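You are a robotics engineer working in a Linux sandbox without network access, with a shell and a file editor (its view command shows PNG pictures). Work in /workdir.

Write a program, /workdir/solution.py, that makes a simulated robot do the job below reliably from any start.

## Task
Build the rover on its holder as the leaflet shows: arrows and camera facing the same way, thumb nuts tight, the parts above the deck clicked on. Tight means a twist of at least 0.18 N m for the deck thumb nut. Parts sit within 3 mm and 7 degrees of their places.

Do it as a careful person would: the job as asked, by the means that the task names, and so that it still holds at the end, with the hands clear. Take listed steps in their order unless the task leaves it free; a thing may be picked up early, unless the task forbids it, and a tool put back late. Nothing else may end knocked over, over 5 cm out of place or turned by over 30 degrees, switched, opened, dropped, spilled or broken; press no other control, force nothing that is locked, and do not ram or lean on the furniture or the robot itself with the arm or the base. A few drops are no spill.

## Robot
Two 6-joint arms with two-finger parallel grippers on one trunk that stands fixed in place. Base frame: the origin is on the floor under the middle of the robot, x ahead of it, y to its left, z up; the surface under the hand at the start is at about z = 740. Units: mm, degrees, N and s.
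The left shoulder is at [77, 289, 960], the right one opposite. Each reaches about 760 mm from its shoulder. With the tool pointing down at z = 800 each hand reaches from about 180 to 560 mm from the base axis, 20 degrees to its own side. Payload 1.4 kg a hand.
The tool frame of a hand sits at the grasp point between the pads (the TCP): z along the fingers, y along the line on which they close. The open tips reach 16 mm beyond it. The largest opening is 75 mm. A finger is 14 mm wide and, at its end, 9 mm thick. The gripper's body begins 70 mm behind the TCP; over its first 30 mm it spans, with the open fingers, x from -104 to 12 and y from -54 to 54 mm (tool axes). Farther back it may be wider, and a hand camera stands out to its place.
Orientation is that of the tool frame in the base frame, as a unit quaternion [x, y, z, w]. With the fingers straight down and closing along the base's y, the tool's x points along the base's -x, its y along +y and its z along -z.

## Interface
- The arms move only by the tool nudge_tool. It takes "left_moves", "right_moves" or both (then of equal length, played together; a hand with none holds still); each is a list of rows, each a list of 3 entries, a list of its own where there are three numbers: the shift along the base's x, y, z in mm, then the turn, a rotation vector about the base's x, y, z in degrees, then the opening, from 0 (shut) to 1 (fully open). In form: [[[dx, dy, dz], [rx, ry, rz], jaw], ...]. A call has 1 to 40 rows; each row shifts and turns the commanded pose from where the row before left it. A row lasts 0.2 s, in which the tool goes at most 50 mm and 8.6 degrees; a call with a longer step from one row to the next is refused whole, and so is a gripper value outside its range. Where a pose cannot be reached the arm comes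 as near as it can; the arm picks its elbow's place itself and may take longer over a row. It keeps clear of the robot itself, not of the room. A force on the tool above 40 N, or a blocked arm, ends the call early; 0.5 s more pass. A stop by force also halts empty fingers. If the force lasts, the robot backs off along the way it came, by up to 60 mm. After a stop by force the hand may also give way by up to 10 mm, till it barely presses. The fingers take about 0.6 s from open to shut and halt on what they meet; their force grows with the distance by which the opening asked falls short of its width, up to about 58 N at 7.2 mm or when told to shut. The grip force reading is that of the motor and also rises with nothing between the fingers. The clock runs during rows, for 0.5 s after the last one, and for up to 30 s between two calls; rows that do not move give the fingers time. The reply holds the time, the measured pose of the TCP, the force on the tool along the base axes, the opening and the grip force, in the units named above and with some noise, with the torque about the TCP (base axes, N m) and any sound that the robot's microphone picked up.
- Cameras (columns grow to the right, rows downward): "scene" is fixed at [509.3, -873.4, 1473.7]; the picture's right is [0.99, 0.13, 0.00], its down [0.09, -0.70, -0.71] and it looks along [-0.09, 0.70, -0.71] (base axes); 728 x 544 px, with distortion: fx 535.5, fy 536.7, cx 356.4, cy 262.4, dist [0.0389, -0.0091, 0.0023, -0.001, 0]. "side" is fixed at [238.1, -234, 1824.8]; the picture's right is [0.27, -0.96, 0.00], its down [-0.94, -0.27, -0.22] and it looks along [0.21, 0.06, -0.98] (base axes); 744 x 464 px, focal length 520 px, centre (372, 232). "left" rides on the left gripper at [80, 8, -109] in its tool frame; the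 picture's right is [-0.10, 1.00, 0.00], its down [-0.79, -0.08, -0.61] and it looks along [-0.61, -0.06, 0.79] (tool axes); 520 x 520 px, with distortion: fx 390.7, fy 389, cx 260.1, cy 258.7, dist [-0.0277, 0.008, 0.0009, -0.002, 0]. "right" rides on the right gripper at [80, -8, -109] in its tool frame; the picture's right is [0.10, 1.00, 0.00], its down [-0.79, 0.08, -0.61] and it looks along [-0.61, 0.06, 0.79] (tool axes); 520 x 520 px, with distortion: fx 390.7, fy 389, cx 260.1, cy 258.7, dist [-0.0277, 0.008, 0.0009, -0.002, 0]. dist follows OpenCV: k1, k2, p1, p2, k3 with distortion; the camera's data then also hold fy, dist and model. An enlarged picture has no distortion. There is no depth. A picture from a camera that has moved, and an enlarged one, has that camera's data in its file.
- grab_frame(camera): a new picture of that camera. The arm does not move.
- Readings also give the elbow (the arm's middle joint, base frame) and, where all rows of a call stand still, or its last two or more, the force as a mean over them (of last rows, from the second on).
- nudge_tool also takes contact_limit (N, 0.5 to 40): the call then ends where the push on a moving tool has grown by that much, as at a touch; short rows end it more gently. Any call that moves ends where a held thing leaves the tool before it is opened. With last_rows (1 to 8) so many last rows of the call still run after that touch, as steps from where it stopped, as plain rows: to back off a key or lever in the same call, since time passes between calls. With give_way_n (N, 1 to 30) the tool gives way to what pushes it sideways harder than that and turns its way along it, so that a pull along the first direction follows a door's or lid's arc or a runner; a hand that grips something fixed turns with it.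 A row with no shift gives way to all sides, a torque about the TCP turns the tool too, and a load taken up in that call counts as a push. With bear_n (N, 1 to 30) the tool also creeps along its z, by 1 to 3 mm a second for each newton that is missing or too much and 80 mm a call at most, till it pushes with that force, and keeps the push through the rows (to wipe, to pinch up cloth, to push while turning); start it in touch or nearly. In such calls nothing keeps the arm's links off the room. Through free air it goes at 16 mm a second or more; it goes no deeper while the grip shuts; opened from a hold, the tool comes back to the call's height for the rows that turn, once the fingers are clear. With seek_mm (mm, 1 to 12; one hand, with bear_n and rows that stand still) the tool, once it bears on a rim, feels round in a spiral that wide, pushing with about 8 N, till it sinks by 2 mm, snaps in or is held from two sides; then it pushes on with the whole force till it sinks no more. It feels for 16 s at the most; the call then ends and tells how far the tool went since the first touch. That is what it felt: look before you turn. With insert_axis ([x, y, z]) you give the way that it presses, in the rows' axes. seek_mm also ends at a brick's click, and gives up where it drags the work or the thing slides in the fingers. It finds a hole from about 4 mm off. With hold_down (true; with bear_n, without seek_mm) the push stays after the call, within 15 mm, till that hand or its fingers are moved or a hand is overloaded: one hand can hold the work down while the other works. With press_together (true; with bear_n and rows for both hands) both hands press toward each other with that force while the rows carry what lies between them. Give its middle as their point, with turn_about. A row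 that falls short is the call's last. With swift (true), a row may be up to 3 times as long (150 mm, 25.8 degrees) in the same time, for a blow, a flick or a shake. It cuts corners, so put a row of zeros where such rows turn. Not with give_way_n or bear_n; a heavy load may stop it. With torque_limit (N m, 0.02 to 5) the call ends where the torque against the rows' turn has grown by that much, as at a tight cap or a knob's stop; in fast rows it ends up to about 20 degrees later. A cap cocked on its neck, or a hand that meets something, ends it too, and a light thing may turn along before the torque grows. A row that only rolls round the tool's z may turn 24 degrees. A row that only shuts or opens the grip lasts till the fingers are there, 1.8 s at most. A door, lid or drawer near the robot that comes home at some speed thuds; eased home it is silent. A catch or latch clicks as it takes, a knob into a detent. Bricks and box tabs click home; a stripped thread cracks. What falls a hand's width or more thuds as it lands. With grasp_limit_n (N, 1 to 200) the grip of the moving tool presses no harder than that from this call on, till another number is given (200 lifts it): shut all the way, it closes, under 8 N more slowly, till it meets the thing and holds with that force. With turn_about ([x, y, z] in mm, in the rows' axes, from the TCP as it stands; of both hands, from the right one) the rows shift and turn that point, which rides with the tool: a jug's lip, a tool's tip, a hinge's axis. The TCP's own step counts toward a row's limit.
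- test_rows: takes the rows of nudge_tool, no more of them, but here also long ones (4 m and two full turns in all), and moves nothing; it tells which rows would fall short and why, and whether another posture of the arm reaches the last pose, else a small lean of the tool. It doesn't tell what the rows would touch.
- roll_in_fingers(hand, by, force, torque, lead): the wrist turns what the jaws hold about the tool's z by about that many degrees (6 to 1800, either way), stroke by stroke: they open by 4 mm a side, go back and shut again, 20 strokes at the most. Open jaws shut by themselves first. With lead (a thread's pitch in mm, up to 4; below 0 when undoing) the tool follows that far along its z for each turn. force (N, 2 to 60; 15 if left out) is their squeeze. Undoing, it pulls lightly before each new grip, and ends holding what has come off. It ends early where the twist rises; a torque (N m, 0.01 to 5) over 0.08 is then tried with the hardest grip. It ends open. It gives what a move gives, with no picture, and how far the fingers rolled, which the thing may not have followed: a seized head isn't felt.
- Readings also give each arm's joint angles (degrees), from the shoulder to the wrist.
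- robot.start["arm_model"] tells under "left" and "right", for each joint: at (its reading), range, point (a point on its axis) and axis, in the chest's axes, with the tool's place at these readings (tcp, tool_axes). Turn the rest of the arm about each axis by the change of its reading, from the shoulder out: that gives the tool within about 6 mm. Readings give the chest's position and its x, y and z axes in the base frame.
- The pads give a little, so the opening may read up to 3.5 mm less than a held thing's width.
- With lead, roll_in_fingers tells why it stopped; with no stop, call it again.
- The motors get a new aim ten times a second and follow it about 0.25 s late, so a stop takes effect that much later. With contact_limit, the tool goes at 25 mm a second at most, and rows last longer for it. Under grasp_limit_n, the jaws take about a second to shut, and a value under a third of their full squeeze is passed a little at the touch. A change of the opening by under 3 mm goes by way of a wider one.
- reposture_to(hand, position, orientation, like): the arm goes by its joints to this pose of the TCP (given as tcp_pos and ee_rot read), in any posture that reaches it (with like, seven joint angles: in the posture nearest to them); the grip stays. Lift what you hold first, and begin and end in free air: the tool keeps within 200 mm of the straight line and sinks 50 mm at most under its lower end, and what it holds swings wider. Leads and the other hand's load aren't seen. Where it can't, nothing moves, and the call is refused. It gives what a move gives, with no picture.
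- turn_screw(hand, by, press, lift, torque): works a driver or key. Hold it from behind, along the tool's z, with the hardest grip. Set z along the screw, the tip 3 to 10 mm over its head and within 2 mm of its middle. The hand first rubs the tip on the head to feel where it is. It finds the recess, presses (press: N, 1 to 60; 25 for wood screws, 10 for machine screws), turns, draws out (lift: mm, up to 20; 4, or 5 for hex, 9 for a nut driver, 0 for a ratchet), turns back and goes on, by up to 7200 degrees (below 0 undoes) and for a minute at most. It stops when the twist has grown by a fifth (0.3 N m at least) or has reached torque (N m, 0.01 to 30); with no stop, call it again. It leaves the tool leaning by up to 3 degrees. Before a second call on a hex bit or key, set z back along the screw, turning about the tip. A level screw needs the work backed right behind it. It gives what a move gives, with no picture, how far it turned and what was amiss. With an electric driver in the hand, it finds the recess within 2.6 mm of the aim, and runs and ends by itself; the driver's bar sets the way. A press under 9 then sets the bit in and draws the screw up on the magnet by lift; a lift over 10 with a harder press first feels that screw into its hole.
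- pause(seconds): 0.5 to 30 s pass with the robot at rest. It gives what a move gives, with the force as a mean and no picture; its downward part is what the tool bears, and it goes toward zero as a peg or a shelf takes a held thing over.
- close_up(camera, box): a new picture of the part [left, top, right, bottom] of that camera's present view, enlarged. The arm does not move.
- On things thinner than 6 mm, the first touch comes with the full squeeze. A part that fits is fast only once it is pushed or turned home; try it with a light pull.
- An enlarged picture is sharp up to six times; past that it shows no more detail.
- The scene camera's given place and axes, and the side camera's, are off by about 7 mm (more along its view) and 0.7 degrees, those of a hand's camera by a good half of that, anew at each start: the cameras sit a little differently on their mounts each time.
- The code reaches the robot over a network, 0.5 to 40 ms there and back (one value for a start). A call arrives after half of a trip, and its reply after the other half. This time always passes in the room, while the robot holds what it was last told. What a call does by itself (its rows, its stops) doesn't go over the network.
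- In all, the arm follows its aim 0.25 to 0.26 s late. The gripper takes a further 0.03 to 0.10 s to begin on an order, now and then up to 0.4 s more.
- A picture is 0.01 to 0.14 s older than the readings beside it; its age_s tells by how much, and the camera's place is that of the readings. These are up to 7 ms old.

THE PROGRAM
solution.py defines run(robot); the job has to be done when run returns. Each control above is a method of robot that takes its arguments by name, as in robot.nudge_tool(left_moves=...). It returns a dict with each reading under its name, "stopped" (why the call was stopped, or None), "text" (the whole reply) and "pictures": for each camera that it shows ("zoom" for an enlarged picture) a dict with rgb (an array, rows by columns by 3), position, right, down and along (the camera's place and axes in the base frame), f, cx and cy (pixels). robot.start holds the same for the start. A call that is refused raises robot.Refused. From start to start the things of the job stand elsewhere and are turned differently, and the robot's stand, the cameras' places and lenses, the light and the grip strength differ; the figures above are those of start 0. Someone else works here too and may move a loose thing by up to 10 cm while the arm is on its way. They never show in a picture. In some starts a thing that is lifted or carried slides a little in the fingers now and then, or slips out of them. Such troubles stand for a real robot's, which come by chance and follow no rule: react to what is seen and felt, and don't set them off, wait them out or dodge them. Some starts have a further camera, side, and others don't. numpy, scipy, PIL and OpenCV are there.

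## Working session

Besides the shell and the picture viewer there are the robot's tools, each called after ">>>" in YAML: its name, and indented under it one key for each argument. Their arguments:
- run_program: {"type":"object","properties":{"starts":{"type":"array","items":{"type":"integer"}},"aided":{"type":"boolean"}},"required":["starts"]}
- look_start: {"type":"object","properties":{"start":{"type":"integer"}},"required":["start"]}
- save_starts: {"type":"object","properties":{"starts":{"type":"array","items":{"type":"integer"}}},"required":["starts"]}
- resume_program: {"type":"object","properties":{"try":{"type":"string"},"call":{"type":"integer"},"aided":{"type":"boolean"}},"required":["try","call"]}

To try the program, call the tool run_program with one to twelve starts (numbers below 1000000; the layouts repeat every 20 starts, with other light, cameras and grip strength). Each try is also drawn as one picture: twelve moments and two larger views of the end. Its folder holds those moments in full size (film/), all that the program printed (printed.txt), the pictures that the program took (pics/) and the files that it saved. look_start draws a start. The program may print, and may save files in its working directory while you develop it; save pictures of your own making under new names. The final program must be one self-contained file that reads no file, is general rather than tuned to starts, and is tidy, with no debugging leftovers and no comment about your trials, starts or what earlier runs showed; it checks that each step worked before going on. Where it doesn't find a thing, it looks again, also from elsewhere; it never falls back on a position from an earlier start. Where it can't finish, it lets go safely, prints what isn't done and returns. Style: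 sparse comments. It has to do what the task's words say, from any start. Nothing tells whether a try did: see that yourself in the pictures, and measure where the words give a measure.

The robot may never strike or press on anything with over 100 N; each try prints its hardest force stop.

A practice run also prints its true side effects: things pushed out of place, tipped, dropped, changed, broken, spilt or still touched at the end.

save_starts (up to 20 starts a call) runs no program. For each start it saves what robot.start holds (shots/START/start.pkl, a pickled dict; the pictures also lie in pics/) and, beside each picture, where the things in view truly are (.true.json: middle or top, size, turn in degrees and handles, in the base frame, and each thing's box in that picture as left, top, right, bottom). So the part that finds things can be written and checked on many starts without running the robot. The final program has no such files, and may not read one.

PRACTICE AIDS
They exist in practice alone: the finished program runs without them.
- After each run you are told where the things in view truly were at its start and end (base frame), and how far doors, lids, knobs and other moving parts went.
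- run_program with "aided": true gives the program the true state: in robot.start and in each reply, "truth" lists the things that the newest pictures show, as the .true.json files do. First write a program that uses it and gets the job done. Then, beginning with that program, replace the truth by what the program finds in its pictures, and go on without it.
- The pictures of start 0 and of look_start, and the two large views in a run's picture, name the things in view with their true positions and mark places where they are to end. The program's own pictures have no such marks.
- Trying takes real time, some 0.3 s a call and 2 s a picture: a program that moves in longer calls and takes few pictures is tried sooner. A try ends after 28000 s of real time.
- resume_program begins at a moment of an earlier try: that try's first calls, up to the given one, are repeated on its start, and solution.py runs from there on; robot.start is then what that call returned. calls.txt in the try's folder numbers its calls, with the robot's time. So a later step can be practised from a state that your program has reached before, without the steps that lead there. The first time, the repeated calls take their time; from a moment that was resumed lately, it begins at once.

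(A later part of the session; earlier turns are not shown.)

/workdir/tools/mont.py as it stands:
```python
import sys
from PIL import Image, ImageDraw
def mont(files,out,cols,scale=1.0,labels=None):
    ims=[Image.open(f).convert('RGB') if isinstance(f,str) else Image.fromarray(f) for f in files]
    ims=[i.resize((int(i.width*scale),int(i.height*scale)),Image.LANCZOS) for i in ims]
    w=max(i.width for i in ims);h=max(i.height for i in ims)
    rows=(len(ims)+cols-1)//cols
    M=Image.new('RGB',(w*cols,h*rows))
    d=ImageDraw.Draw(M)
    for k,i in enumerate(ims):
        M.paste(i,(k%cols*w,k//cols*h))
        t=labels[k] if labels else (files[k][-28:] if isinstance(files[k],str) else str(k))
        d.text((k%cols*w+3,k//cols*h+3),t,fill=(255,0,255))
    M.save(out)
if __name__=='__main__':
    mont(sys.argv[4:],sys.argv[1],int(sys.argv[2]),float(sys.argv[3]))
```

```bash
cd /workdir; ls; ls src tools; wc -l src/*.py tools/*.py
```

```text
__pycache__
lib.py
pics
py
runs
shots
solution.py
src
start0
tools
v
src:
10_base.py
20_shape.py
30_fit.py
40_arm.py

tools:
__pycache__
build.sh
dev0.py
dv.py
kin0.py
lay.py
mont.py
plot.py
   85 src/10_base.py
   96 src/20_shape.py
  182 src/30_fit.py
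  205 src/40_arm.py
   59 tools/dev0.py
  115 tools/dv.py
   24 tools/kin0.py
    8 tools/lay.py
   16 tools/mont.py
   12 tools/plot.py
  802 total
```

```bash
cd /workdir; cat src/10_base.py src/20_shape.py src/30_fit.py
```

```text
"""Builds the rover: finds the parts by fitting their shapes to camera pictures, then fits them in the leaflet's order."""
import itertools

import cv2
import numpy as np
from scipy.optimize import least_squares
from scipy.spatial import ConvexHull
from scipy.spatial.transform import Rotation

TABLE = 740.0
UP = np.array([0.0, 0.0, 1.0])
DEG = np.pi / 180


# ---------------------------------------------------------------- poses

def spin(axis, degrees):
    """Rotation matrices about a coordinate axis, for one angle or an array of them."""
    a = np.asarray(degrees, float) * DEG
    i, j = (axis + 1) % 3, (axis + 2) % 3
    R = np.zeros(a.shape + (3, 3))
    R[..., axis, axis] = 1
    R[..., i, i] = R[..., j, j] = np.cos(a)
    R[..., j, i] = np.sin(a)
    R[..., i, j] = -np.sin(a)
    return R


def pose(p=(0, 0, 0), R=np.eye(3)):
    p, R = np.asarray(p, float), np.asarray(R, float)
    T = np.zeros(np.broadcast_shapes(p.shape[:-1], R.shape[:-2]) + (4, 4))
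    T[..., :3, :3], T[..., :3, 3], T[..., 3, 3] = R, p, 1
    return T


def flat(x, y, z, yaw=0.0):
    return pose((x, y, z), spin(2, yaw))


def inv(T):
    R = np.swapaxes(T[..., :3, :3], -1, -2)
    return pose(-(R @ T[..., :3, 3:])[..., 0], R)


def apply(T, X):
    return np.asarray(X, float) @ np.swapaxes(T[..., :3, :3], -1, -2) + (T[:3, 3] if T.ndim == 2 else T[..., None, :3, 3])


def shifted(T, d):
    T = T.copy()
    T[..., :3, 3] += d
    return T


def twist_pose(v):
    """Pose from a shift in mm and a rotation vector in degrees."""
    v = np.asarray(v, float)
    return pose(v[..., :3], Rotation.from_rotvec(v[..., 3:] * DEG).as_matrix())


def pose_twist(T):
    return np.concatenate([T[..., :3, 3], Rotation.from_matrix(T[..., :3, :3]).as_rotvec() / DEG], -1)


def yaw_of(T):
    return np.arctan2(T[1, 0] - T[0, 1], T[0, 0] + T[1, 1]) / DEG


def angle(a, b):
    return np.arccos(np.clip(np.sum(unit(a) * unit(b), -1), -1, 1)) / DEG


def norm(v):
    return np.linalg.norm(v, axis=-1)


def unit(v):
    v = np.asarray(v, float)
    return v / np.maximum(norm(v), 1e-9)[..., None]


def wrap(a, period=360.0):
    return (a + period / 2) % period - period / 2


# ---------------------------------------------------------------- shapes

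class Solid:
    """A convex piece of one colour. Its edges are 'all' used, only the 'outline', that of its 'walls', or 'none'."""

    def __init__(self, points, colour, edges='all'):
        hull = ConvexHull(np.asarray(points, float))
        self.points, self.colour, self.kind = hull.points[hull.vertices], colour, edges
        self.planes = np.unique(hull.equations.round(5), axis=0)
        face, side = np.nonzero(hull.neighbors > np.arange(len(hull.simplices))[:, None])
        a, b = hull.equations[face, :3], hull.equations[hull.neighbors[face, side], :3]
        ends = [hull.points[hull.simplices[face, (side + k) % 3]] for k in (1, 2)]
        bend = angle(a, b)
        level = np.maximum(np.abs(a[:, 2]), np.abs(b[:, 2])) > 0.9999
        keep = (bend > 0.3) & (edges != 'none') & ~(level & (edges == 'walls'))
        self.edges = np.stack(ends + [a, b], 1)[keep]
        self.sharp = (bend[keep] > 40) & (edges == 'all')

    def moved(self, T):
        return Solid(apply(T, self.points), self.colour, self.kind)


class Mark:
    """A closed line on a flat face: the rim of a hole or of a printed patch."""

    def __init__(self, points, colour, normal=UP):
        self.points, self.colour, self.normal = np.asarray(points, float), colour, np.asarray(normal, float)
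        n = np.tile(self.normal, (len(self.points), 1))
        self.edges = np.stack([self.points, np.roll(self.points, -1, 0), n, n], 1)
        self.sharp = np.ones(len(n), bool)

    def moved(self, T):
        return Mark(apply(T, self.points), self.colour, T[:3, :3] @ self.normal)


def ring(r, z, at=(0, 0), n=32):
    a = np.arange(n) * 2 * np.pi / n
    r = r / np.sqrt(np.cos(np.pi / n))
    return np.c_[at[0] + r * np.cos(a), at[1] + r * np.sin(a), np.full(n, float(z))]


def square(hx, hy, z, at=(0, 0)):
    return np.array([[at[0] + i * hx, at[1] + j * hy, z] for i, j in ((1, 1), (-1, 1), (-1, -1), (1, -1))], float)


def lathe(profile, colour, at=(0, 0), edges='all', n=32):
    return Solid(np.vstack([ring(r, z, at, n) for r, z in profile]), colour, edges)


def block(hx, hy, z0, z1, colour, at=(0, 0), round_=0.0, edges='all'):
    corners = np.vstack([square(hx - round_, hy - round_, z, at) for z in (z0 + round_, z1 - round_)])
    if round_:
        signs = np.sign(corners - corners.mean(0))
        steps = unit([s for s in itertools.product((0, 1), repeat=3) if any(s)])
        corners = (corners[:, None] + 1.04 * round_ * signs[:, None] * steps).reshape(-1, 3)
        corners = np.clip(corners, [at[0] - hx, at[1] - hy, z0], [at[0] + hx, at[1] + hy, z1])
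    return Solid(corners, colour, 'outline' if round_ and edges == 'all' else edges)


class Shape:
    """Solids and marks that move as one body."""

    def __init__(self, pieces):
        self.pieces = pieces
        self.solids = [p for p in pieces if isinstance(p, Solid)]
        self.edges = np.concatenate([p.edges for p in pieces])
        self.sharp = np.concatenate([p.sharp for p in pieces])
        owner = np.concatenate([np.full(len(p.edges), i) for i, p in enumerate(pieces)])
        self.middles = np.array([p.points.mean(0) for p in pieces])[owner]
        self.colours = np.array([p.colour for p in pieces])[owner]
        self.points = np.vstack([s.points for s in self.solids])
        self.centre = (self.points.min(0) + self.points.max(0)) / 2
        self.radius = norm(self.points - self.centre).max()
        self.balls = np.array([[*s.points.mean(0), norm(s.points - s.points.mean(0)).max()] for s in self.solids])

    def hides(self, eye, X, grow=-0.15):
        """Which of the points X lie behind or inside the body, seen from eye."""
        out = np.zeros(len(X), bool)
        rays = X - eye
        ways = unit(rays)
        for solid, ball in zip(self.solids, self.balls):
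            to = ball[:3] - eye
            near = np.nonzero(~out & (to @ to - (ways @ to) ** 2 < (ball[3] + max(grow, 0)) ** 2))[0]
            if len(near):
                slope = rays[near] @ solid.planes[:, :3].T
                slope[np.abs(slope) < 1e-9] = 1e-9
                t = -(solid.planes[:, :3] @ eye + solid.planes[:, 3] - grow) / slope
                enter = np.where(slope < 0, t, 0).max(1)
                out[near] = enter < np.where(slope > 0, t, 1).min(1).clip(max=1)
        return out

    def gap(self, X):
        """Roughly how far the points X are from the body; below zero inside it."""
        return np.min([(X @ s.planes[:, :3].T + s.planes[:, 3]).max(-1) for s in self.solids], 0)


# ---------------------------------------------------------------- fitting shapes to pictures

class View:
    """An undistorted picture, the camera's pose, and the (shape, pose) pairs that may hide things in it."""

    def __init__(self, picture, T, blockers=()):
        self.rgb, self.T, self.blockers = picture['rgb'], T, list(blockers)
        self.f = np.array([picture['f'], picture.get('fy', picture['f'])], float)
        self.c = np.array([picture['cx'], picture['cy']]) - 0.5
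        self.size = np.array(self.rgb.shape[1::-1])
        self.cache = {}

    def project(self, X):
        C = apply(inv(self.T), X)
        return C[..., :2] / np.maximum(C[..., 2:], 1.0) * self.f + self.c

    def rays(self, uv):
        d = (np.asarray(uv, float) - self.c) / self.f
        return np.concatenate([d, np.ones(d.shape[:-1] + (1,))], -1) @ self.T[:3, :3].T

    def at_height(self, uv, z):
        d = self.rays(uv)
        return self.T[:3, 3] + d * ((z - self.T[2, 3]) / np.minimum(d[..., 2:], -1e-3))

    def scale(self, X):
        return self.f[0] / max(apply(inv(self.T), X)[2], 1.0)

    def inside(self, uv, margin=0):
        return np.all((uv >= margin) & (uv <= self.size - 1 - margin), -1)

    def hidden(self, X, blockers=(), grow=1.0):
        out = np.zeros(len(X), bool)
        for shape, T in self.blockers + list(blockers):
            back = inv(T)
            out |= shape.hides(apply(back, self.T[:3, 3]), apply(back, X), grow)
        return out

    def tones(self, blur):
        """The picture in a space where steps of hue count more than steps of shade."""
        if blur not in self.cache:
            t = np.log(cv2.GaussianBlur(self.rgb.astype(np.float32), (0, 0), blur) + 40)
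            self.cache[blur] = t @ np.array([[0.4, 1.1, -0.8], [0.4, -1.1, -0.8], [0.2, 0, 1.6]], np.float32)
        return self.cache[blur]

    def contrast(self, blur):
        """Edge strength from 0 to 1 in eight directions, widened by about blur pixels."""
        if ('edges', blur) not in self.cache:
            fine = max(0.8, blur / 3)
            t = self.tones(fine)
            gx, gy = (cv2.Sobel(t, cv2.CV_32F, *d, scale=fine / 3) for d in ((1, 0), (0, 1)))
            xx, xy, yy = (gx * gx).sum(2), (gx * gy).sum(2), (gy * gy).sum(2)
            maps = []
            for a in np.arange(8) * np.pi / 8:
                along = xx * np.cos(a) ** 2 + 2 * xy * np.cos(a) * np.sin(a) + yy * np.sin(a) ** 2
                m = (along / (along + 0.02)) * (along / (xx + yy + 1e-6)) ** 3
                m = cv2.dilate(m, cv2.getStructuringElement(cv2.MORPH_ELLIPSE, (int(blur) | 1,) * 2))
                maps.append(cv2.GaussianBlur(m, (0, 0), blur / 2))
            self.cache['edges', blur] = np.array(maps)
        return self.cache['edges', blur]


def look_up(image, uv):
    maps = uv.reshape(-1, 2).astype(np.float32)
    pad = -len(maps) % 256
    maps = np.vstack([maps, np.zeros((pad, 2), np.float32)]).reshape(-1, 256, 2)
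    out = cv2.remap(image, maps, None, cv2.INTER_LINEAR, borderMode=cv2.BORDER_REPLICATE)
    return out.reshape((-1,) + image.shape[2:])[:uv.size // 2].reshape(uv.shape[:-1] + image.shape[2:])


def edge_points(view, shape, T, count=300, blockers=(), margin=3):
    """Points on the visible edges: place in the shape, pixel, outward normal in the picture, colour."""
    eye = apply(inv(T), view.T[:3, 3])
    E = shape.edges
    front = np.einsum('ij,ikj->ik', eye - E[:, 0], E[:, 2:]) > 0
    use = np.nonzero((front[:, 0] != front[:, 1]) | (front.all(1) & shape.sharp))[0]
    ends = view.project(apply(T, E[use, :2].reshape(-1, 3))).reshape(-1, 2, 2)
    lengths = norm(np.diff(ends.clip(-100, view.size + 100), axis=1)[:, 0]) + 1e-6
    total = np.cumsum(lengths)
    s = np.arange(0.5, total[-1], max(2.0, total[-1] / (2 * count))) if len(use) else np.zeros(0)
    k = np.searchsorted(total, s)
    X = E[use[k], 1] + (E[use[k], 0] - E[use[k], 1]) * ((total[k] - s) / lengths[k])[:, None]
    uv = view.project(apply(T, X))
    keep = np.nonzero(view.inside(uv, margin))[0]
    keep = keep[~view.hidden(apply(T, X[keep]), blockers)]
    keep = keep[~shape.hides(eye, X[keep])]
    k, X, uv = k[keep], X[keep], uv[keep]
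    normal = unit((ends[k, 1] - ends[k, 0])[:, ::-1] * [1, -1])
    outward = np.sum(normal * (uv - view.project(apply(T, shape.middles[use[k]]))), 1)
    return X, uv, normal * np.where(outward < 0, -1, 1)[:, None], shape.colours[use[k]]


def find_edges(view, uv, normal, colours, reach):
    """The offset along each normal to the likeliest edge within reach, and how clear that edge is."""
    step = max(0.5, reach / 12)
    blur = 0.8 if step < 1.2 else 1.6
    s = np.arange(-int((reach + 2) / step), int((reach + 2) / step) + 1) * step
    line = uv[:, None] + s[:, None] * normal[:, None]
    side = normal[:, None, ::-1] * [1, -1]
    tones = view.tones(blur)
    change = sum(look_up(tones, line + k * side + normal[:, None] * blur) -
                 look_up(tones, line + k * side - normal[:, None] * blur) for k in (-2, 0, 2)) / 3
    g = norm(change)
    peak = np.zeros_like(g, bool)
    peak[:, 1:-1] = (g[:, 1:-1] >= g[:, :-2]) & (g[:, 1:-1] > g[:, 2:])
    clear = g * g / (g * g + 0.012) * peak * view.inside(line, 1)
    clear = clear * polarity(change, colours)
    best = np.argmax(clear * np.sqrt(g) * np.exp(-(s / reach) ** 2), 1).clip(1, len(s) - 2)
    a, b, c = (g[np.arange(len(g)), best + k] for k in (-1, 0, 1))
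    fine = np.clip((a - c) / np.minimum(2 * (a - 2 * b + c), -1e-6), -0.5, 0.5)
    return s[best] + fine * step, clear[np.arange(len(g)), best]


def polarity(change, colours):
    return 1.0


def pixel_slopes(view, T, X, normal):
    """How the points move along their normals as the pose twists (in its own axes)."""
    M = inv(view.T) @ T
    C = apply(M, X)
    n = normal * view.f
    d = (np.c_[n, -np.sum(n * C[:, :2], 1) / C[:, 2]] / C[:, 2:]) @ M[:3, :3]
    return np.c_[d, np.cross(X, d) * DEG]


class Fit:
    """A fitted pose, the pictures' information on it, and the share of its visible edges that were found."""

    def __init__(self, T, info, found, count):
        self.T, self.info, self.found, self.count = T, info, found, count


def refine(views, shape, T, prior, centre=None, reaches=(10, 6, 4, 3, 2.5), blockers=(), count=300):
    """Pull the shape's edges onto those in the views; prior is the information on a twist away from centre."""
    centre = T if centre is None else centre
    info, found, seen = np.zeros((6, 6)), 0.0, 0
    for reach in reaches:
        rows = []
        for view in views:
            X, uv, normal, colours = edge_points(view, shape, T, count, blockers)
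            if len(X) > 5:
                offset, clear = find_edges(view, uv, normal, colours, reach)
                rows.append(np.c_[pixel_slopes(view, T, X, normal), offset, clear, np.full(len(X), min(1, 40 / len(X)))])
        if not rows:
            return Fit(T, np.zeros((6, 6)), 0.0, 0)
        rows = np.vstack(rows)
        J, offset, clear, share = rows[:, :6], rows[:, 6], rows[:, 7], rows[:, 8]
        away, step = pose_twist(inv(centre) @ T), np.zeros(6)
        for width in np.array([1, 0.6, 0.4, 0.3]) * reach + 0.3:
            w = clear * share / (1 + ((offset - J @ step) / width) ** 2) ** 2 / (0.4 + 0.08 * reach) ** 2
            info = J.T @ (J * w[:, None])
            step = np.linalg.solve(info + prior, J.T @ (w * offset) - prior @ away)
        T = T @ twist_pose(step)
        found, seen = np.mean(np.minimum(2 * clear, 1) * (np.abs(offset - J @ step) < 1.5)), len(J)
    return Fit(T, info, found, seen)


def slide(view, shape, T, span, blockers=(), count=150):
    """The best shift of the shape across the picture within span pixels: (score, pixel shift)."""
    _, uv, normal, _ = edge_points(view, shape, T, count, blockers, margin=-span / 2)
    if len(uv) < 8:
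        return 0.0, np.zeros(2)
    step = int(np.clip(span / 14, 1, 4))
    maps = view.contrast(2 * step)
    which = np.round(np.arctan2(normal[:, 1], normal[:, 0]) * 8 / np.pi).astype(int) % 8
    g = np.arange(-int(span / step), int(span / step) + 1) * step
    u, v = (np.clip(uv[:, i, None].round().astype(int) + g, 0, view.size[i] - 1) for i in (0, 1))
    score = maps[which[:, None, None], v[:, :, None], u[:, None, :]].mean(0)
    score *= 1 - 0.1 * (g[:, None] ** 2 + g ** 2) / span ** 2
    j, i = np.unravel_index(np.argmax(score), score.shape)
    return float(score[j, i]), np.array([g[i], g[j]], float)


def information(T, shift, turn, axes=np.eye(3), about=None):
    """Prior on a twist of T, from the spreads of its shift (of the point about) and its turn along the given axes."""
    R = axes.T @ T[:3, :3]
    lever = np.zeros(3) if about is None else np.asarray(about, float)
    A = np.block([[R, R @ np.cross(lever, np.eye(3)) * DEG], [np.zeros((3, 3)), R]])
    A = A / np.r_[np.broadcast_to(shift, 3), np.broadcast_to(turn, 3)][:, None]
    return A.T @ A
```

```bash
cd /workdir; cat src/40_arm.py; cat tools/dv.py
```

```text
# ---------------------------------------------------------------- the arms

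LOWER = np.array([-148, -88, 16, -88, 2, -118.0])
UPPER = np.array([173, 118, 175, 88, 178, 118.0])
STIFFNESS = np.array([80, 80, 80, 10, 10, 10]) * DEG
FRICTION = np.array([0.35, 1.3, 0.9, 0.55, 0.7, 0.6])
LAG = np.array([0.06, 0.06, 0.06, 0.2, 0.2, 0.2])
ROW = 0.2
SPAN = 75.0
TIP = np.array([44.0, 0.0, 166.25])


def chain(side, q):
    """A point on each joint's axis, the axes, and the tool's pose, for joint angles q."""
    q = np.moveaxis(np.asarray(q, float), -1, 0)
    turn = spin(2, side * q[0])
    base = np.broadcast_to([60.0, -300.0 * side, 960.0], turn.shape[:-1])
    shoulder = base + 20 * turn[..., 0]
    elbow = shoulder + 264 * (turn @ spin(1, q[1]))[..., 2]
    wrist = elbow + turn @ spin(1, q[1] + q[2]) @ np.array([-60.0, 0.0, 245.0])
    pitch = turn @ spin(1, q[1] + q[2] + q[3])
    hand = wrist + 74 * pitch[..., 2]
    R = pitch @ spin(0, side * (q[4] - 90)) @ spin(2, side * q[5])
    axes = [side * turn[..., 2]] + [turn[..., 1]] * 3 + [side * pitch[..., 0], side * R[..., 2]]
    return np.stack([base, shoulder, elbow, wrist, hand, hand], -2), np.stack(axes, -2), pose(hand + R @ TIP, R)


def solve(side, T):
    """Joint angles for the tool's pose; the elbow is left straight where it is out of reach."""
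    R = T[..., :3, :3]
    x, y, z = np.moveaxis(T[..., :3, 3] - R @ TIP - [60.0, -300.0 * side, 960.0], -1, 0)
    turn = np.arctan2(y, x) / DEG
    M = spin(2, -turn) @ R
    pitch = wrap(np.arctan2(M[..., 0, 2], M[..., 2, 2]) / DEG - 140) + 140
    M = spin(1, -pitch) @ M
    swing = np.arctan2(-M[..., 1, 2], M[..., 2, 2]) / DEG
    roll = np.arctan2(-M[..., 0, 1], M[..., 0, 0]) / DEG
    r, z = np.hypot(x, y) - 20 - 74 * np.sin(pitch * DEG), z - 74 * np.cos(pitch * DEG)
    upper, fore = 264.0, np.hypot(60, 245)
    bend = np.arccos(np.clip((r * r + z * z - upper ** 2 - fore ** 2) / (2 * upper * fore), -1, 1))
    lift = (np.arctan2(r, z) - np.arctan2(fore * np.sin(bend), upper + fore * np.cos(bend))) / DEG
    elbow = (bend + np.arctan2(60, 245)) / DEG
    return np.stack([side * turn, lift, elbow, pitch - lift - elbow, 90 + side * swing, side * roll], -1)


def leeway(q):
    """Degrees left to the nearest joint's end."""
    return np.minimum(q - LOWER - [0, 0, 4, 0, 0, 0], UPPER - q).min(-1)


def joint_torques(side, q, force, point):
    """Torques in N m that make up a force at a point of the hand."""
    points, axes, _ = chain(side, q)
    return np.sum(axes * np.cross(np.asarray(point)[..., None, :] - points, force), -1) / 1000


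def own_weight(side, q):
    points, axes, T = chain(side, q)
    middles = [(points[..., 1, :] + points[..., 2, :]) / 2, (points[..., 2, :] + points[..., 3, :]) / 2,
               points[..., 3, :], points[..., 4, :], points[..., 4, :] + 70 * T[..., :3, 2]]
    return sum(np.sum(axes * np.cross(middle[..., None, :] - points, -UP), -1) * (np.arange(6) <= k + 1) * mass / 102
               for k, (middle, mass) in enumerate(zip(middles, (1.4, 1.0, 0.45, 0.35, 0.9))))


def camera_pose(picture):
    U, _, V = np.linalg.svd(np.c_[picture['right'], picture['down'], picture['along']])
    return pose(picture['position'], U @ V)


class Errors:
    """How an arm differs from its readings: its stand, its joints' zeros, their flex and slack, its camera's seat."""
    SPREAD = np.r_[[8] * 3, [1] * 3, 0.01, [1.5] * 2, [3] * 3, 0.001, [0.1] * 2, [0.7] * 2, 0.1, [0.06] * 6, [4] * 3, [0.5] * 3]
    USUAL = np.r_[[0] * 12, 0, 0.1, 0.1, 0.7, 0.3, 0, [-0.1] * 6, [0] * 6]

    def __init__(self, values=USUAL):
        self.values = values
        self.zero, self.flex, self.slack = values[6:24].reshape(3, 6)
        self.stand, self.seat = twist_pose(values[:6]), twist_pose(values[24:])


class Arm:
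    """One arm, driven by its joints, with each aim set ahead by what friction and damping hold back."""

    def __init__(self, robot, name):
        self.robot, self.name, self.side = robot, name, 1 if name == 'right' else -1
        self.home = pose([60, -300 * self.side, 960])
        self.errors, self.sag, self.jaw = Errors(), np.zeros(6), SPAN
        self.read(robot.start)
        self.aim = self.q.copy()
        self.mount = inv(chain(self.side, self.q)[2]) @ camera_pose(robot.start['pictures'][name])

    def read(self, reply):
        p = reply[self.name + '_tcp_pos']
        turned = solve(self.side, pose(p, Rotation.from_quat(reply[self.name + '_ee_rot']).as_matrix()))
        q = (turned + np.delete(reply[self.name + '_joint angles'], 2)) / 2
        self.q = solve(self.side, pose(p, chain(self.side, q)[2][:3, :3]))
        self.gap, self.reply = reply[self.name + '_finger_gap'], reply

    def strain(self):
        return np.clip((self.aim - self.q - self.sag) / FRICTION, -1, 1)

    def offsets(self, q, strain, errors):
        return errors.zero + errors.flex * own_weight(self.side, q) + errors.slack * strain

    def tool_at(self, q, strain=0.0, errors=None):
        errors = errors or self.errors
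        T = chain(self.side, q + self.offsets(q, strain, errors))[2]
        return self.home @ errors.stand @ inv(self.home) @ T

    def joints_for(self, T, strain=0.0):
        true = solve(self.side, self.home @ inv(self.errors.stand) @ inv(self.home) @ T)
        return true - self.offsets(true - self.offsets(true, strain, self.errors), strain, self.errors)

    @property
    def tool(self):
        return self.tool_at(self.q, self.strain())

    @property
    def camera(self):
        return self.mount @ self.errors.seat

    def send(self, aims, **options):
        """Play joint aims, one for each row, split where a row would be too long."""
        path = [self.aim]
        for aim in np.clip(aims, LOWER + 0.2, UPPER - 0.2):
            step = pose_twist(inv(chain(self.side, path[-1])[2]) @ chain(self.side, aim)[2])
            path += list(np.linspace(path[-1], aim, 2 + int(max(norm(step[:3]) / 47, norm(step[3:]) / 8.2)))[1:])
        T = chain(self.side, path)[2]
        shifts = np.diff(T[:, :3, 3], axis=0)
        turns = Rotation.from_matrix(T[1:, :3, :3] @ T[:-1, :3, :3].transpose(0, 2, 1)).as_rotvec() / DEG
        rows = [[s, t, self.jaw / SPAN] for s, t in zip(shifts.tolist(), turns.tolist())]
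        for first in range(0, len(rows), 40):
            self.read(self.robot.nudge_tool(**{self.name + '_moves': rows[first:first + 40]}, **options))
            self.aim = path[min(first + 40, len(rows))]
            if self.reply['stopped']:
                self.aim = self.q.copy()
                return False
        return True

    def follow(self, path, extra=0.0, hold=2, still=0.1):
        """Run through joint angles, one for each row; extra is added to the aims, to push."""
        path = np.vstack([self.q, path])
        steps = np.diff(path, axis=0)
        ways = np.sign(steps) * (np.abs(path - self.q).max(0) > still)
        for k in range(1, len(ways)):
            ways[k] = np.where(np.abs(steps[k]) < 0.01, ways[k - 1], ways[k])
        aims = path[1:] + self.sag + FRICTION * ways + extra
        aims[:-1] += (steps[1:] + steps[:-1]) / 2 * LAG / ROW
        done = self.send(np.vstack([aims] + [aims[-1]] * hold))
        if done and hold and not np.any(extra):
            slid = ways[-1] * (self.q - path[max(0, len(path) - 5)]) > 0.5
            self.sag += slid * 0.25 * np.clip(path[-1] - self.q, -0.6, 0.6)
        return done

    def paced(self, route, speed):
        """One set of joint angles for each row along a route, easing in and out; speed is in mm a second."""
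        route = np.vstack([np.linspace(a, b, 9)[:-1] for a, b in zip([self.q, *route], route)] + [route[-1]])
        T = chain(self.side, route)[2]
        steps = pose_twist(inv(T[:-1]) @ T[1:])
        seconds = np.r_[0, np.cumsum(np.maximum(norm(steps[:, :3]) / speed, norm(steps[:, 3:]) / min(38, speed / 3)))]
        rate = np.ones(int(seconds[-1] / ROW) + 2)
        rate[0], rate[-1] = 0.6, 0.4
        at = np.cumsum(rate) / rate.sum() * seconds[-1]
        return np.stack([np.interp(at, seconds, joint) for joint in route.T], 1)

    def go(self, route, speed=180.0, hold=2):
        return self.follow(self.paced(np.atleast_2d(route), speed), hold=hold)

    def set_jaw(self, width, rows=1):
        self.jaw = float(np.clip(width, 0, SPAN))
        return self.send([self.aim] * rows)

    def snap(self, point=None, radius=None):
        """A picture, enlarged round a point if one is given, and the readings that go with it."""
        box, full = [0, 0, 520, 520], self.robot.start['pictures'][self.name]
        if point is not None:
            x, y, z = apply(inv(self.tool @ self.camera), point)
            half = np.clip(full['f'] * radius / max(z, 1), 44, 260)
            middle = np.clip(np.array([x, y]) * full['f'] / max(z, 1) + [full['cx'], full['cy']], half, 520 - half)
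            box = np.r_[middle - half, middle + half].round().astype(int).tolist()
        picture = self.robot.close_up(camera=self.name, box=box)['pictures']['zoom']
        self.q = solve(self.side, camera_pose(picture) @ inv(self.mount))
        return picture

    def vantages(self, point, distance, slants=(10, 25, 40), rolls=(-40, 0, 40), rise=10):
        """Joint angles from which the camera sees a point just beyond the fingertips."""
        way, slant, roll = (g.ravel() for g in np.meshgrid(np.arange(0, 360, 20.0), slants, rolls))
        sight = spin(2, way) @ spin(1, -slant) @ np.array([[0, 1, 0], [1, 0, 0], [0, 0, -1.0]]) @ spin(2, roll)
        q = self.joints_for(pose(point - distance * sight[..., 2], sight @ spin(0, -rise)) @ inv(self.camera))
        return q[leeway(q) > 3]

    def calibrate(self, sightings, seat):
        """Fit the errors to sightings (q, strain, a thing's pose from the camera, its true pose) and to a Fit of the seat."""
        q, strain, seen, true = (np.array(column) for column in zip(*sightings))
        root = np.linalg.cholesky(seat.info + 1e-6 * np.eye(6)).T

        def misfit(values):
            errors = Errors(values)
            off = pose_twist(inv(true) @ self.tool_at(q, strain, errors) @ self.mount @ errors.seat @ seen)
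            return np.r_[(off / [0.5, 0.5, 0.6, 0.25, 0.25, 0.15]).ravel(), (values - Errors.USUAL) / Errors.SPREAD,
                         root @ pose_twist(inv(seat.T) @ inv(self.mount @ errors.seat))]

        result = least_squares(misfit, self.errors.values, x_scale=Errors.SPREAD, loss='soft_l1', f_scale=2.0, max_nfev=12)
        self.errors = Errors(result.x)
        return result.fun[:6 * len(q)].reshape(-1, 6)
import sys,pickle; sys.path.insert(0,'/workdir'); sys.path.insert(0,'/workdir/tools')
from lib import *
from mont import mont
from scipy.spatial import cKDTree
np.set_printoptions(suppress=True,precision=2,linewidth=170)
def camT(c): 
    U,_,V=np.linalg.svd(np.c_[c['right'],c['down'],c['along']]); return pose(c['position'],U@V)
def overlay(view,items,scale=1,crop=True,count=900,pad=20):
    im=cv2.resize(view.rgb,None,fx=scale,fy=scale,interpolation=cv2.INTER_CUBIC); allp=[]
    for k,(sh,T) in enumerate(items):
        X,uv,n,c=edge_points(view,sh,T,count); allp.append(uv)
        for u,v in ((uv+.5)*scale-.5).round().astype(int): im[v,u]=[(255,0,255),(0,255,0),(255,0,0),(0,255,255)][k%4]
    p=np.vstack(allp)
    if crop and len(p):
        a=((p.min(0)-pad).clip(0)*scale).astype(int); b=((p.max(0)+pad)*scale).astype(int); im=im[a[1]:b[1],a[0]:b[0]]
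    return im
def fitsize(im,n):
    s=n/max(im.shape[:2]); return cv2.resize(im,None,fx=s,fy=s,interpolation=cv2.INTER_AREA if s<1 else cv2.INTER_CUBIC)
def ov(view,items,n=600):
    uv=np.vstack([edge_points(view,sh,T,100)[1] for sh,T in items])
    if not len(uv): return fitsize(view.rgb,n)
    s=min(6,n/(np.ptp(uv,axis=0).max()+40)); return overlay(view,items,s,count=500)[:n,:n]
def coarse(view,sh,T,span,yaws=(0,)):
    best=(-1,)
    for y in yaws:
        T1=T@flat(0,0,0,y); sc,d=slide(view,sh,T1,span)
        if sc>best[0]: best=(sc,T1,d)
    _,T1,d=best; c=apply(T1,sh.centre)
    return shifted(T1,view.T[:3,:3]@np.r_[d,0]/view.scale(c))
def bundle(make,par,free,views,Ts,priors,iters=4,reach=4,sig=2.0):
    par=dict(par); Ts=list(Ts); C=list(Ts); p0=dict(par)
    for it in range(iters):
        sh=make(par); shs=[make({**par,k:par[k]+0.1}) for k in free]
        n=len(free); H=np.zeros((n+6*len(views),)*2); g=np.zeros(len(H)); res=[]
        for i,v in enumerate(views):
            Ts[i]=refine([v],sh,Ts[i],priors[i],C[i],reaches=(reach,3)).T
            X,uv,nr,col=edge_points(v,sh,Ts[i],1200); off,cl=find_edges(v,uv,nr,col,reach)
            J=np.zeros((len(X),len(H))); J[:,n+6*i:n+6*i+6]=pixel_slopes(v,Ts[i],X,nr)
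            for j,s2 in enumerate(shs):
                _,u2,n2,_=edge_points(v,s2,Ts[i],1500); d,k=cKDTree(np.c_[u2,n2*6]).query(np.c_[uv,nr*6])
                J[:,j]=np.where(d<2.5,np.sum((u2[k]-uv)*unit(nr+n2[k]),1),0)/0.1
            w=cl/(1+(off/(reach*.4))**2)**2*.3; H+=J.T@(J*w[:,None]); g+=J.T@(w*off)
            H[n+6*i:n+6*i+6,n+6*i:n+6*i+6]+=priors[i]; g[n+6*i:n+6*i+6]-=priors[i]@pose_twist(inv(C[i])@Ts[i])
            res.append(np.median(np.abs(off)))
        H[:n,:n]+=np.eye(n)/sig**2; g[:n]-=np.array([par[k]-p0[k] for k in free])/sig**2
        x=np.linalg.solve(H,g)
        for j,k in enumerate(free): par[k]+=x[j]
        Ts=[T@twist_pose(x[n+6*i:n+6*i+6]) for i,T in enumerate(Ts)]
    sd=np.sqrt(np.diag(np.linalg.inv(H)))
    print(' '.join(f'{k}={par[k]:.2f}({sd[j]:.2f})' for j,k in enumerate(free)),'res',np.array(res))
    return par,Ts
def hexagon(a,b,r,z):
    P=[]
    for k in range(6):
        t0,t1=(90+60*k)*DEG,(150+60*k)*DEG; d=[a,b] if k%2==0 else [b,a]
        c=np.linalg.solve([[np.cos(t0),np.sin(t0)],[np.cos(t1),np.sin(t1)]],np.array(d)-r)
        P+=[[c[0]+r*np.cos(t),c[1]+r*np.sin(t),z] for t in np.linspace(t0,t1,4)]
    return np.array(P)
def pocket(hx,hy,cy,w,h,ch,turn):
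    out=[]
    for k in range(4):
        a,b=(hx,hy) if k%2==0 else (hy,hx)
        pts=[[x,y,z] for x in(-a-w,a+w) for y,z in((b,0),(b+w,0),(b+w,h),(b+ch,h),(b,h-ch*1.5))]
        out.append(Solid(pts,'blue').moved(flat(0,0,0,turn)@flat(0,cy,0,90*k)))
    return out
def chassis(p):
    L=[Solid(np.vstack([hexagon(p['a'],198-p['a'],p['r'],z) for z in(0,-p['t'])]),'blue')]
    for k in range(3):
        at=spin(2,270+120*k)[:2,0]*p['R']
        L.append(lathe([(p['sr'],0),(p['sr'],p['sh']-p['tl']),(p['tr'],p['sh'])],'steel',at,n=16))
        L+=pocket(p['dx'],p['dy'],p['dc'],p['w'],p['h'],p['ch'],120*k)
    L+=pocket(p['bx'],p['by'],p['bc'],p['w'],p['bh'],p['ch'],0)
    L.append(Mark([[-p['aw'],p['a0'],.1],[p['aw'],p['a0'],.1],[0,p['a1'],.1]],'yellow'))
    L+=[Mark(ring(p['pr'],0,(s*p['px'],p['py'])),'dark') for s in(-1,1)]
    return Shape(L)
CH=dict(a=95,r=6,t=4,R=88,sr=3,sh=55,tl=3,tr=2,dx=23.5,dy=18,dc=72.5,w=3,h=8,ch=1.2,bx=34,by=17,bc=-4,bh=8,aw=11,a0=-48,a1=-68,pr=3.4,px=52,py=30)
def deck(p):
    L=[Solid(np.vstack([hexagon(p['a'],198-p['a'],p['r'],z) for z in(0,-p['t'])]),'white')]
    for k in range(3): L.append(Mark(ring(p['hr'],0,spin(2,270+120*k)[:2,0]*p['R']),'dark'))
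    L.append(Mark([[-p['aw'],p['a0'],.1],[p['aw'],p['a0'],.1],[0,p['a1'],.1]],'yellow'))
    for at,w,h,c in(((0,p['my']),p['mw'],p['mh'],p['mc']),((p['bx'],p['by']),p['bw'],p['bh'],p['bc'])):
        L.append(Solid(np.vstack([square(w,w,0,at),square(w,w,h-2*c,at),square(w-c,w-c,h,at)]),'white'))
    for i in(-1,1):
        for j in(-1,1):
            at=(i*p['px'],p['py']+j*p['pd'])
            L+=[lathe([(p['sr'],0),(p['sr'],p['sh'])],'brass',at,n=16),lathe([(p['pr'],p['sh']),(p['pr'],p['ph']-1.5),(p['pr']-.7,p['ph'])],'brass',at,n=12)]
    return Shape(L)
DK=dict(a=95,r=6,t=4,R=88,hr=3.75,aw=11,a0=-40,a1=-60,my=0,mw=7,mh=23,mc=1,bx=50,by=-20,bw=4.5,bh=10,bc=1,px=22,py=53,pd=14,sr=4,sh=4,pr=1.6,ph=11)
CH.update(a=95,r=6.2,R=87,sr=3,sh=55,tl=3.1,tr=2.2,dx=23.2,dy=18.3,dc=72.2,w=2.65,h=7.6,ch=1.4,bx=34,by=17,bc=-3.9,bh=8,aw=11,a0=-48,a1=-68,pr=3.5,px=52.5,py=30)
DK.update(a=95,r=6.2,R=87,hr=3.5,my=-2,mw=8,mh=23,mc=1.3,bx=50,by=-22,bw=4.5,bh=10,bc=1.2,px=22,py=52,pd=14,sr=3.5,sh=4,pr=1.6,ph=11)
class MV(View):
    mask=None
    def hidden(self,X,blockers=(),grow=1.0):
        out=View.hidden(self,X,blockers,grow)
        if self.mask is not None:
            uv=self.project(X).round().astype(int).clip(0,519); out|=self.mask[uv[:,1],uv[:,0]]
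        return out
def darkmask(rgb):
    m=(cv2.GaussianBlur(rgb,(0,0),1.5).max(2)<125)&(np.ptp(rgb.astype(int),axis=2)<35); m=cv2.morphologyEx(m.astype('u1'),cv2.MORPH_OPEN,np.ones((5,5))); n,l=cv2.connectedComponents(m)
    ids=np.unique(np.r_[l[-1],l[260:,0],l[260:,-1]]); return cv2.dilate(np.isin(l,ids[ids>0]).astype('u1'),np.ones((11,11)))>0
def fingers(p,gap):
    L=[]
    for s in(-1,1):
        lv=[[[x,s*(gap/2+y),z] for x,y in((p['xf'],0),(p['xf'],p[f't{i}']),(p[f'x{i}'],0),(p[f'x{i}'],p[f'u{i}']))] for i,z in enumerate((16,p['z1'],p['z2'],p['z3']))]
        L+=[Solid(lv[i]+lv[i+1],'black','outline') for i in range(3)]
    return Shape(L)
FG=dict(xf=4,x0=-6,x1=-31,x2=-55,x3=-80,t0=1.5,t1=6.5,t2=15.7,t3=23,u0=1.5,u1=4,u2=8,u3=12,z1=-10,z2=-31,z3=-52)
def undist(c):
    K=np.array([[c['f'],0,c['cx']-.5],[0,c.get('fy',c['f']),c['cy']-.5],[0,0,1]])
    return dict(c,rgb=cv2.undistort(c['rgb'],K,c['dist'])) if 'dist' in c else c
def toolT(r,h): return pose(r[h+'_tcp_pos'],Rotation.from_quat(r[h+'_ee_rot']).as_matrix())
def fakearm(p):
    a=Arm.__new__(Arm); a.name=p['arm']; a.side=1 if a.name=='right' else -1; a.home=pose([60,-300*a.side,960]); a.errors=Errors(); a.mount=p['mount']; return a
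def strain_of(p): return np.clip((p['aim']-p['q']-p['sag'])/FRICTION,-1,1)
def camof(a,p): return a.tool_at(p['q'],strain_of(p))@a.mount@a.errors.seat
```

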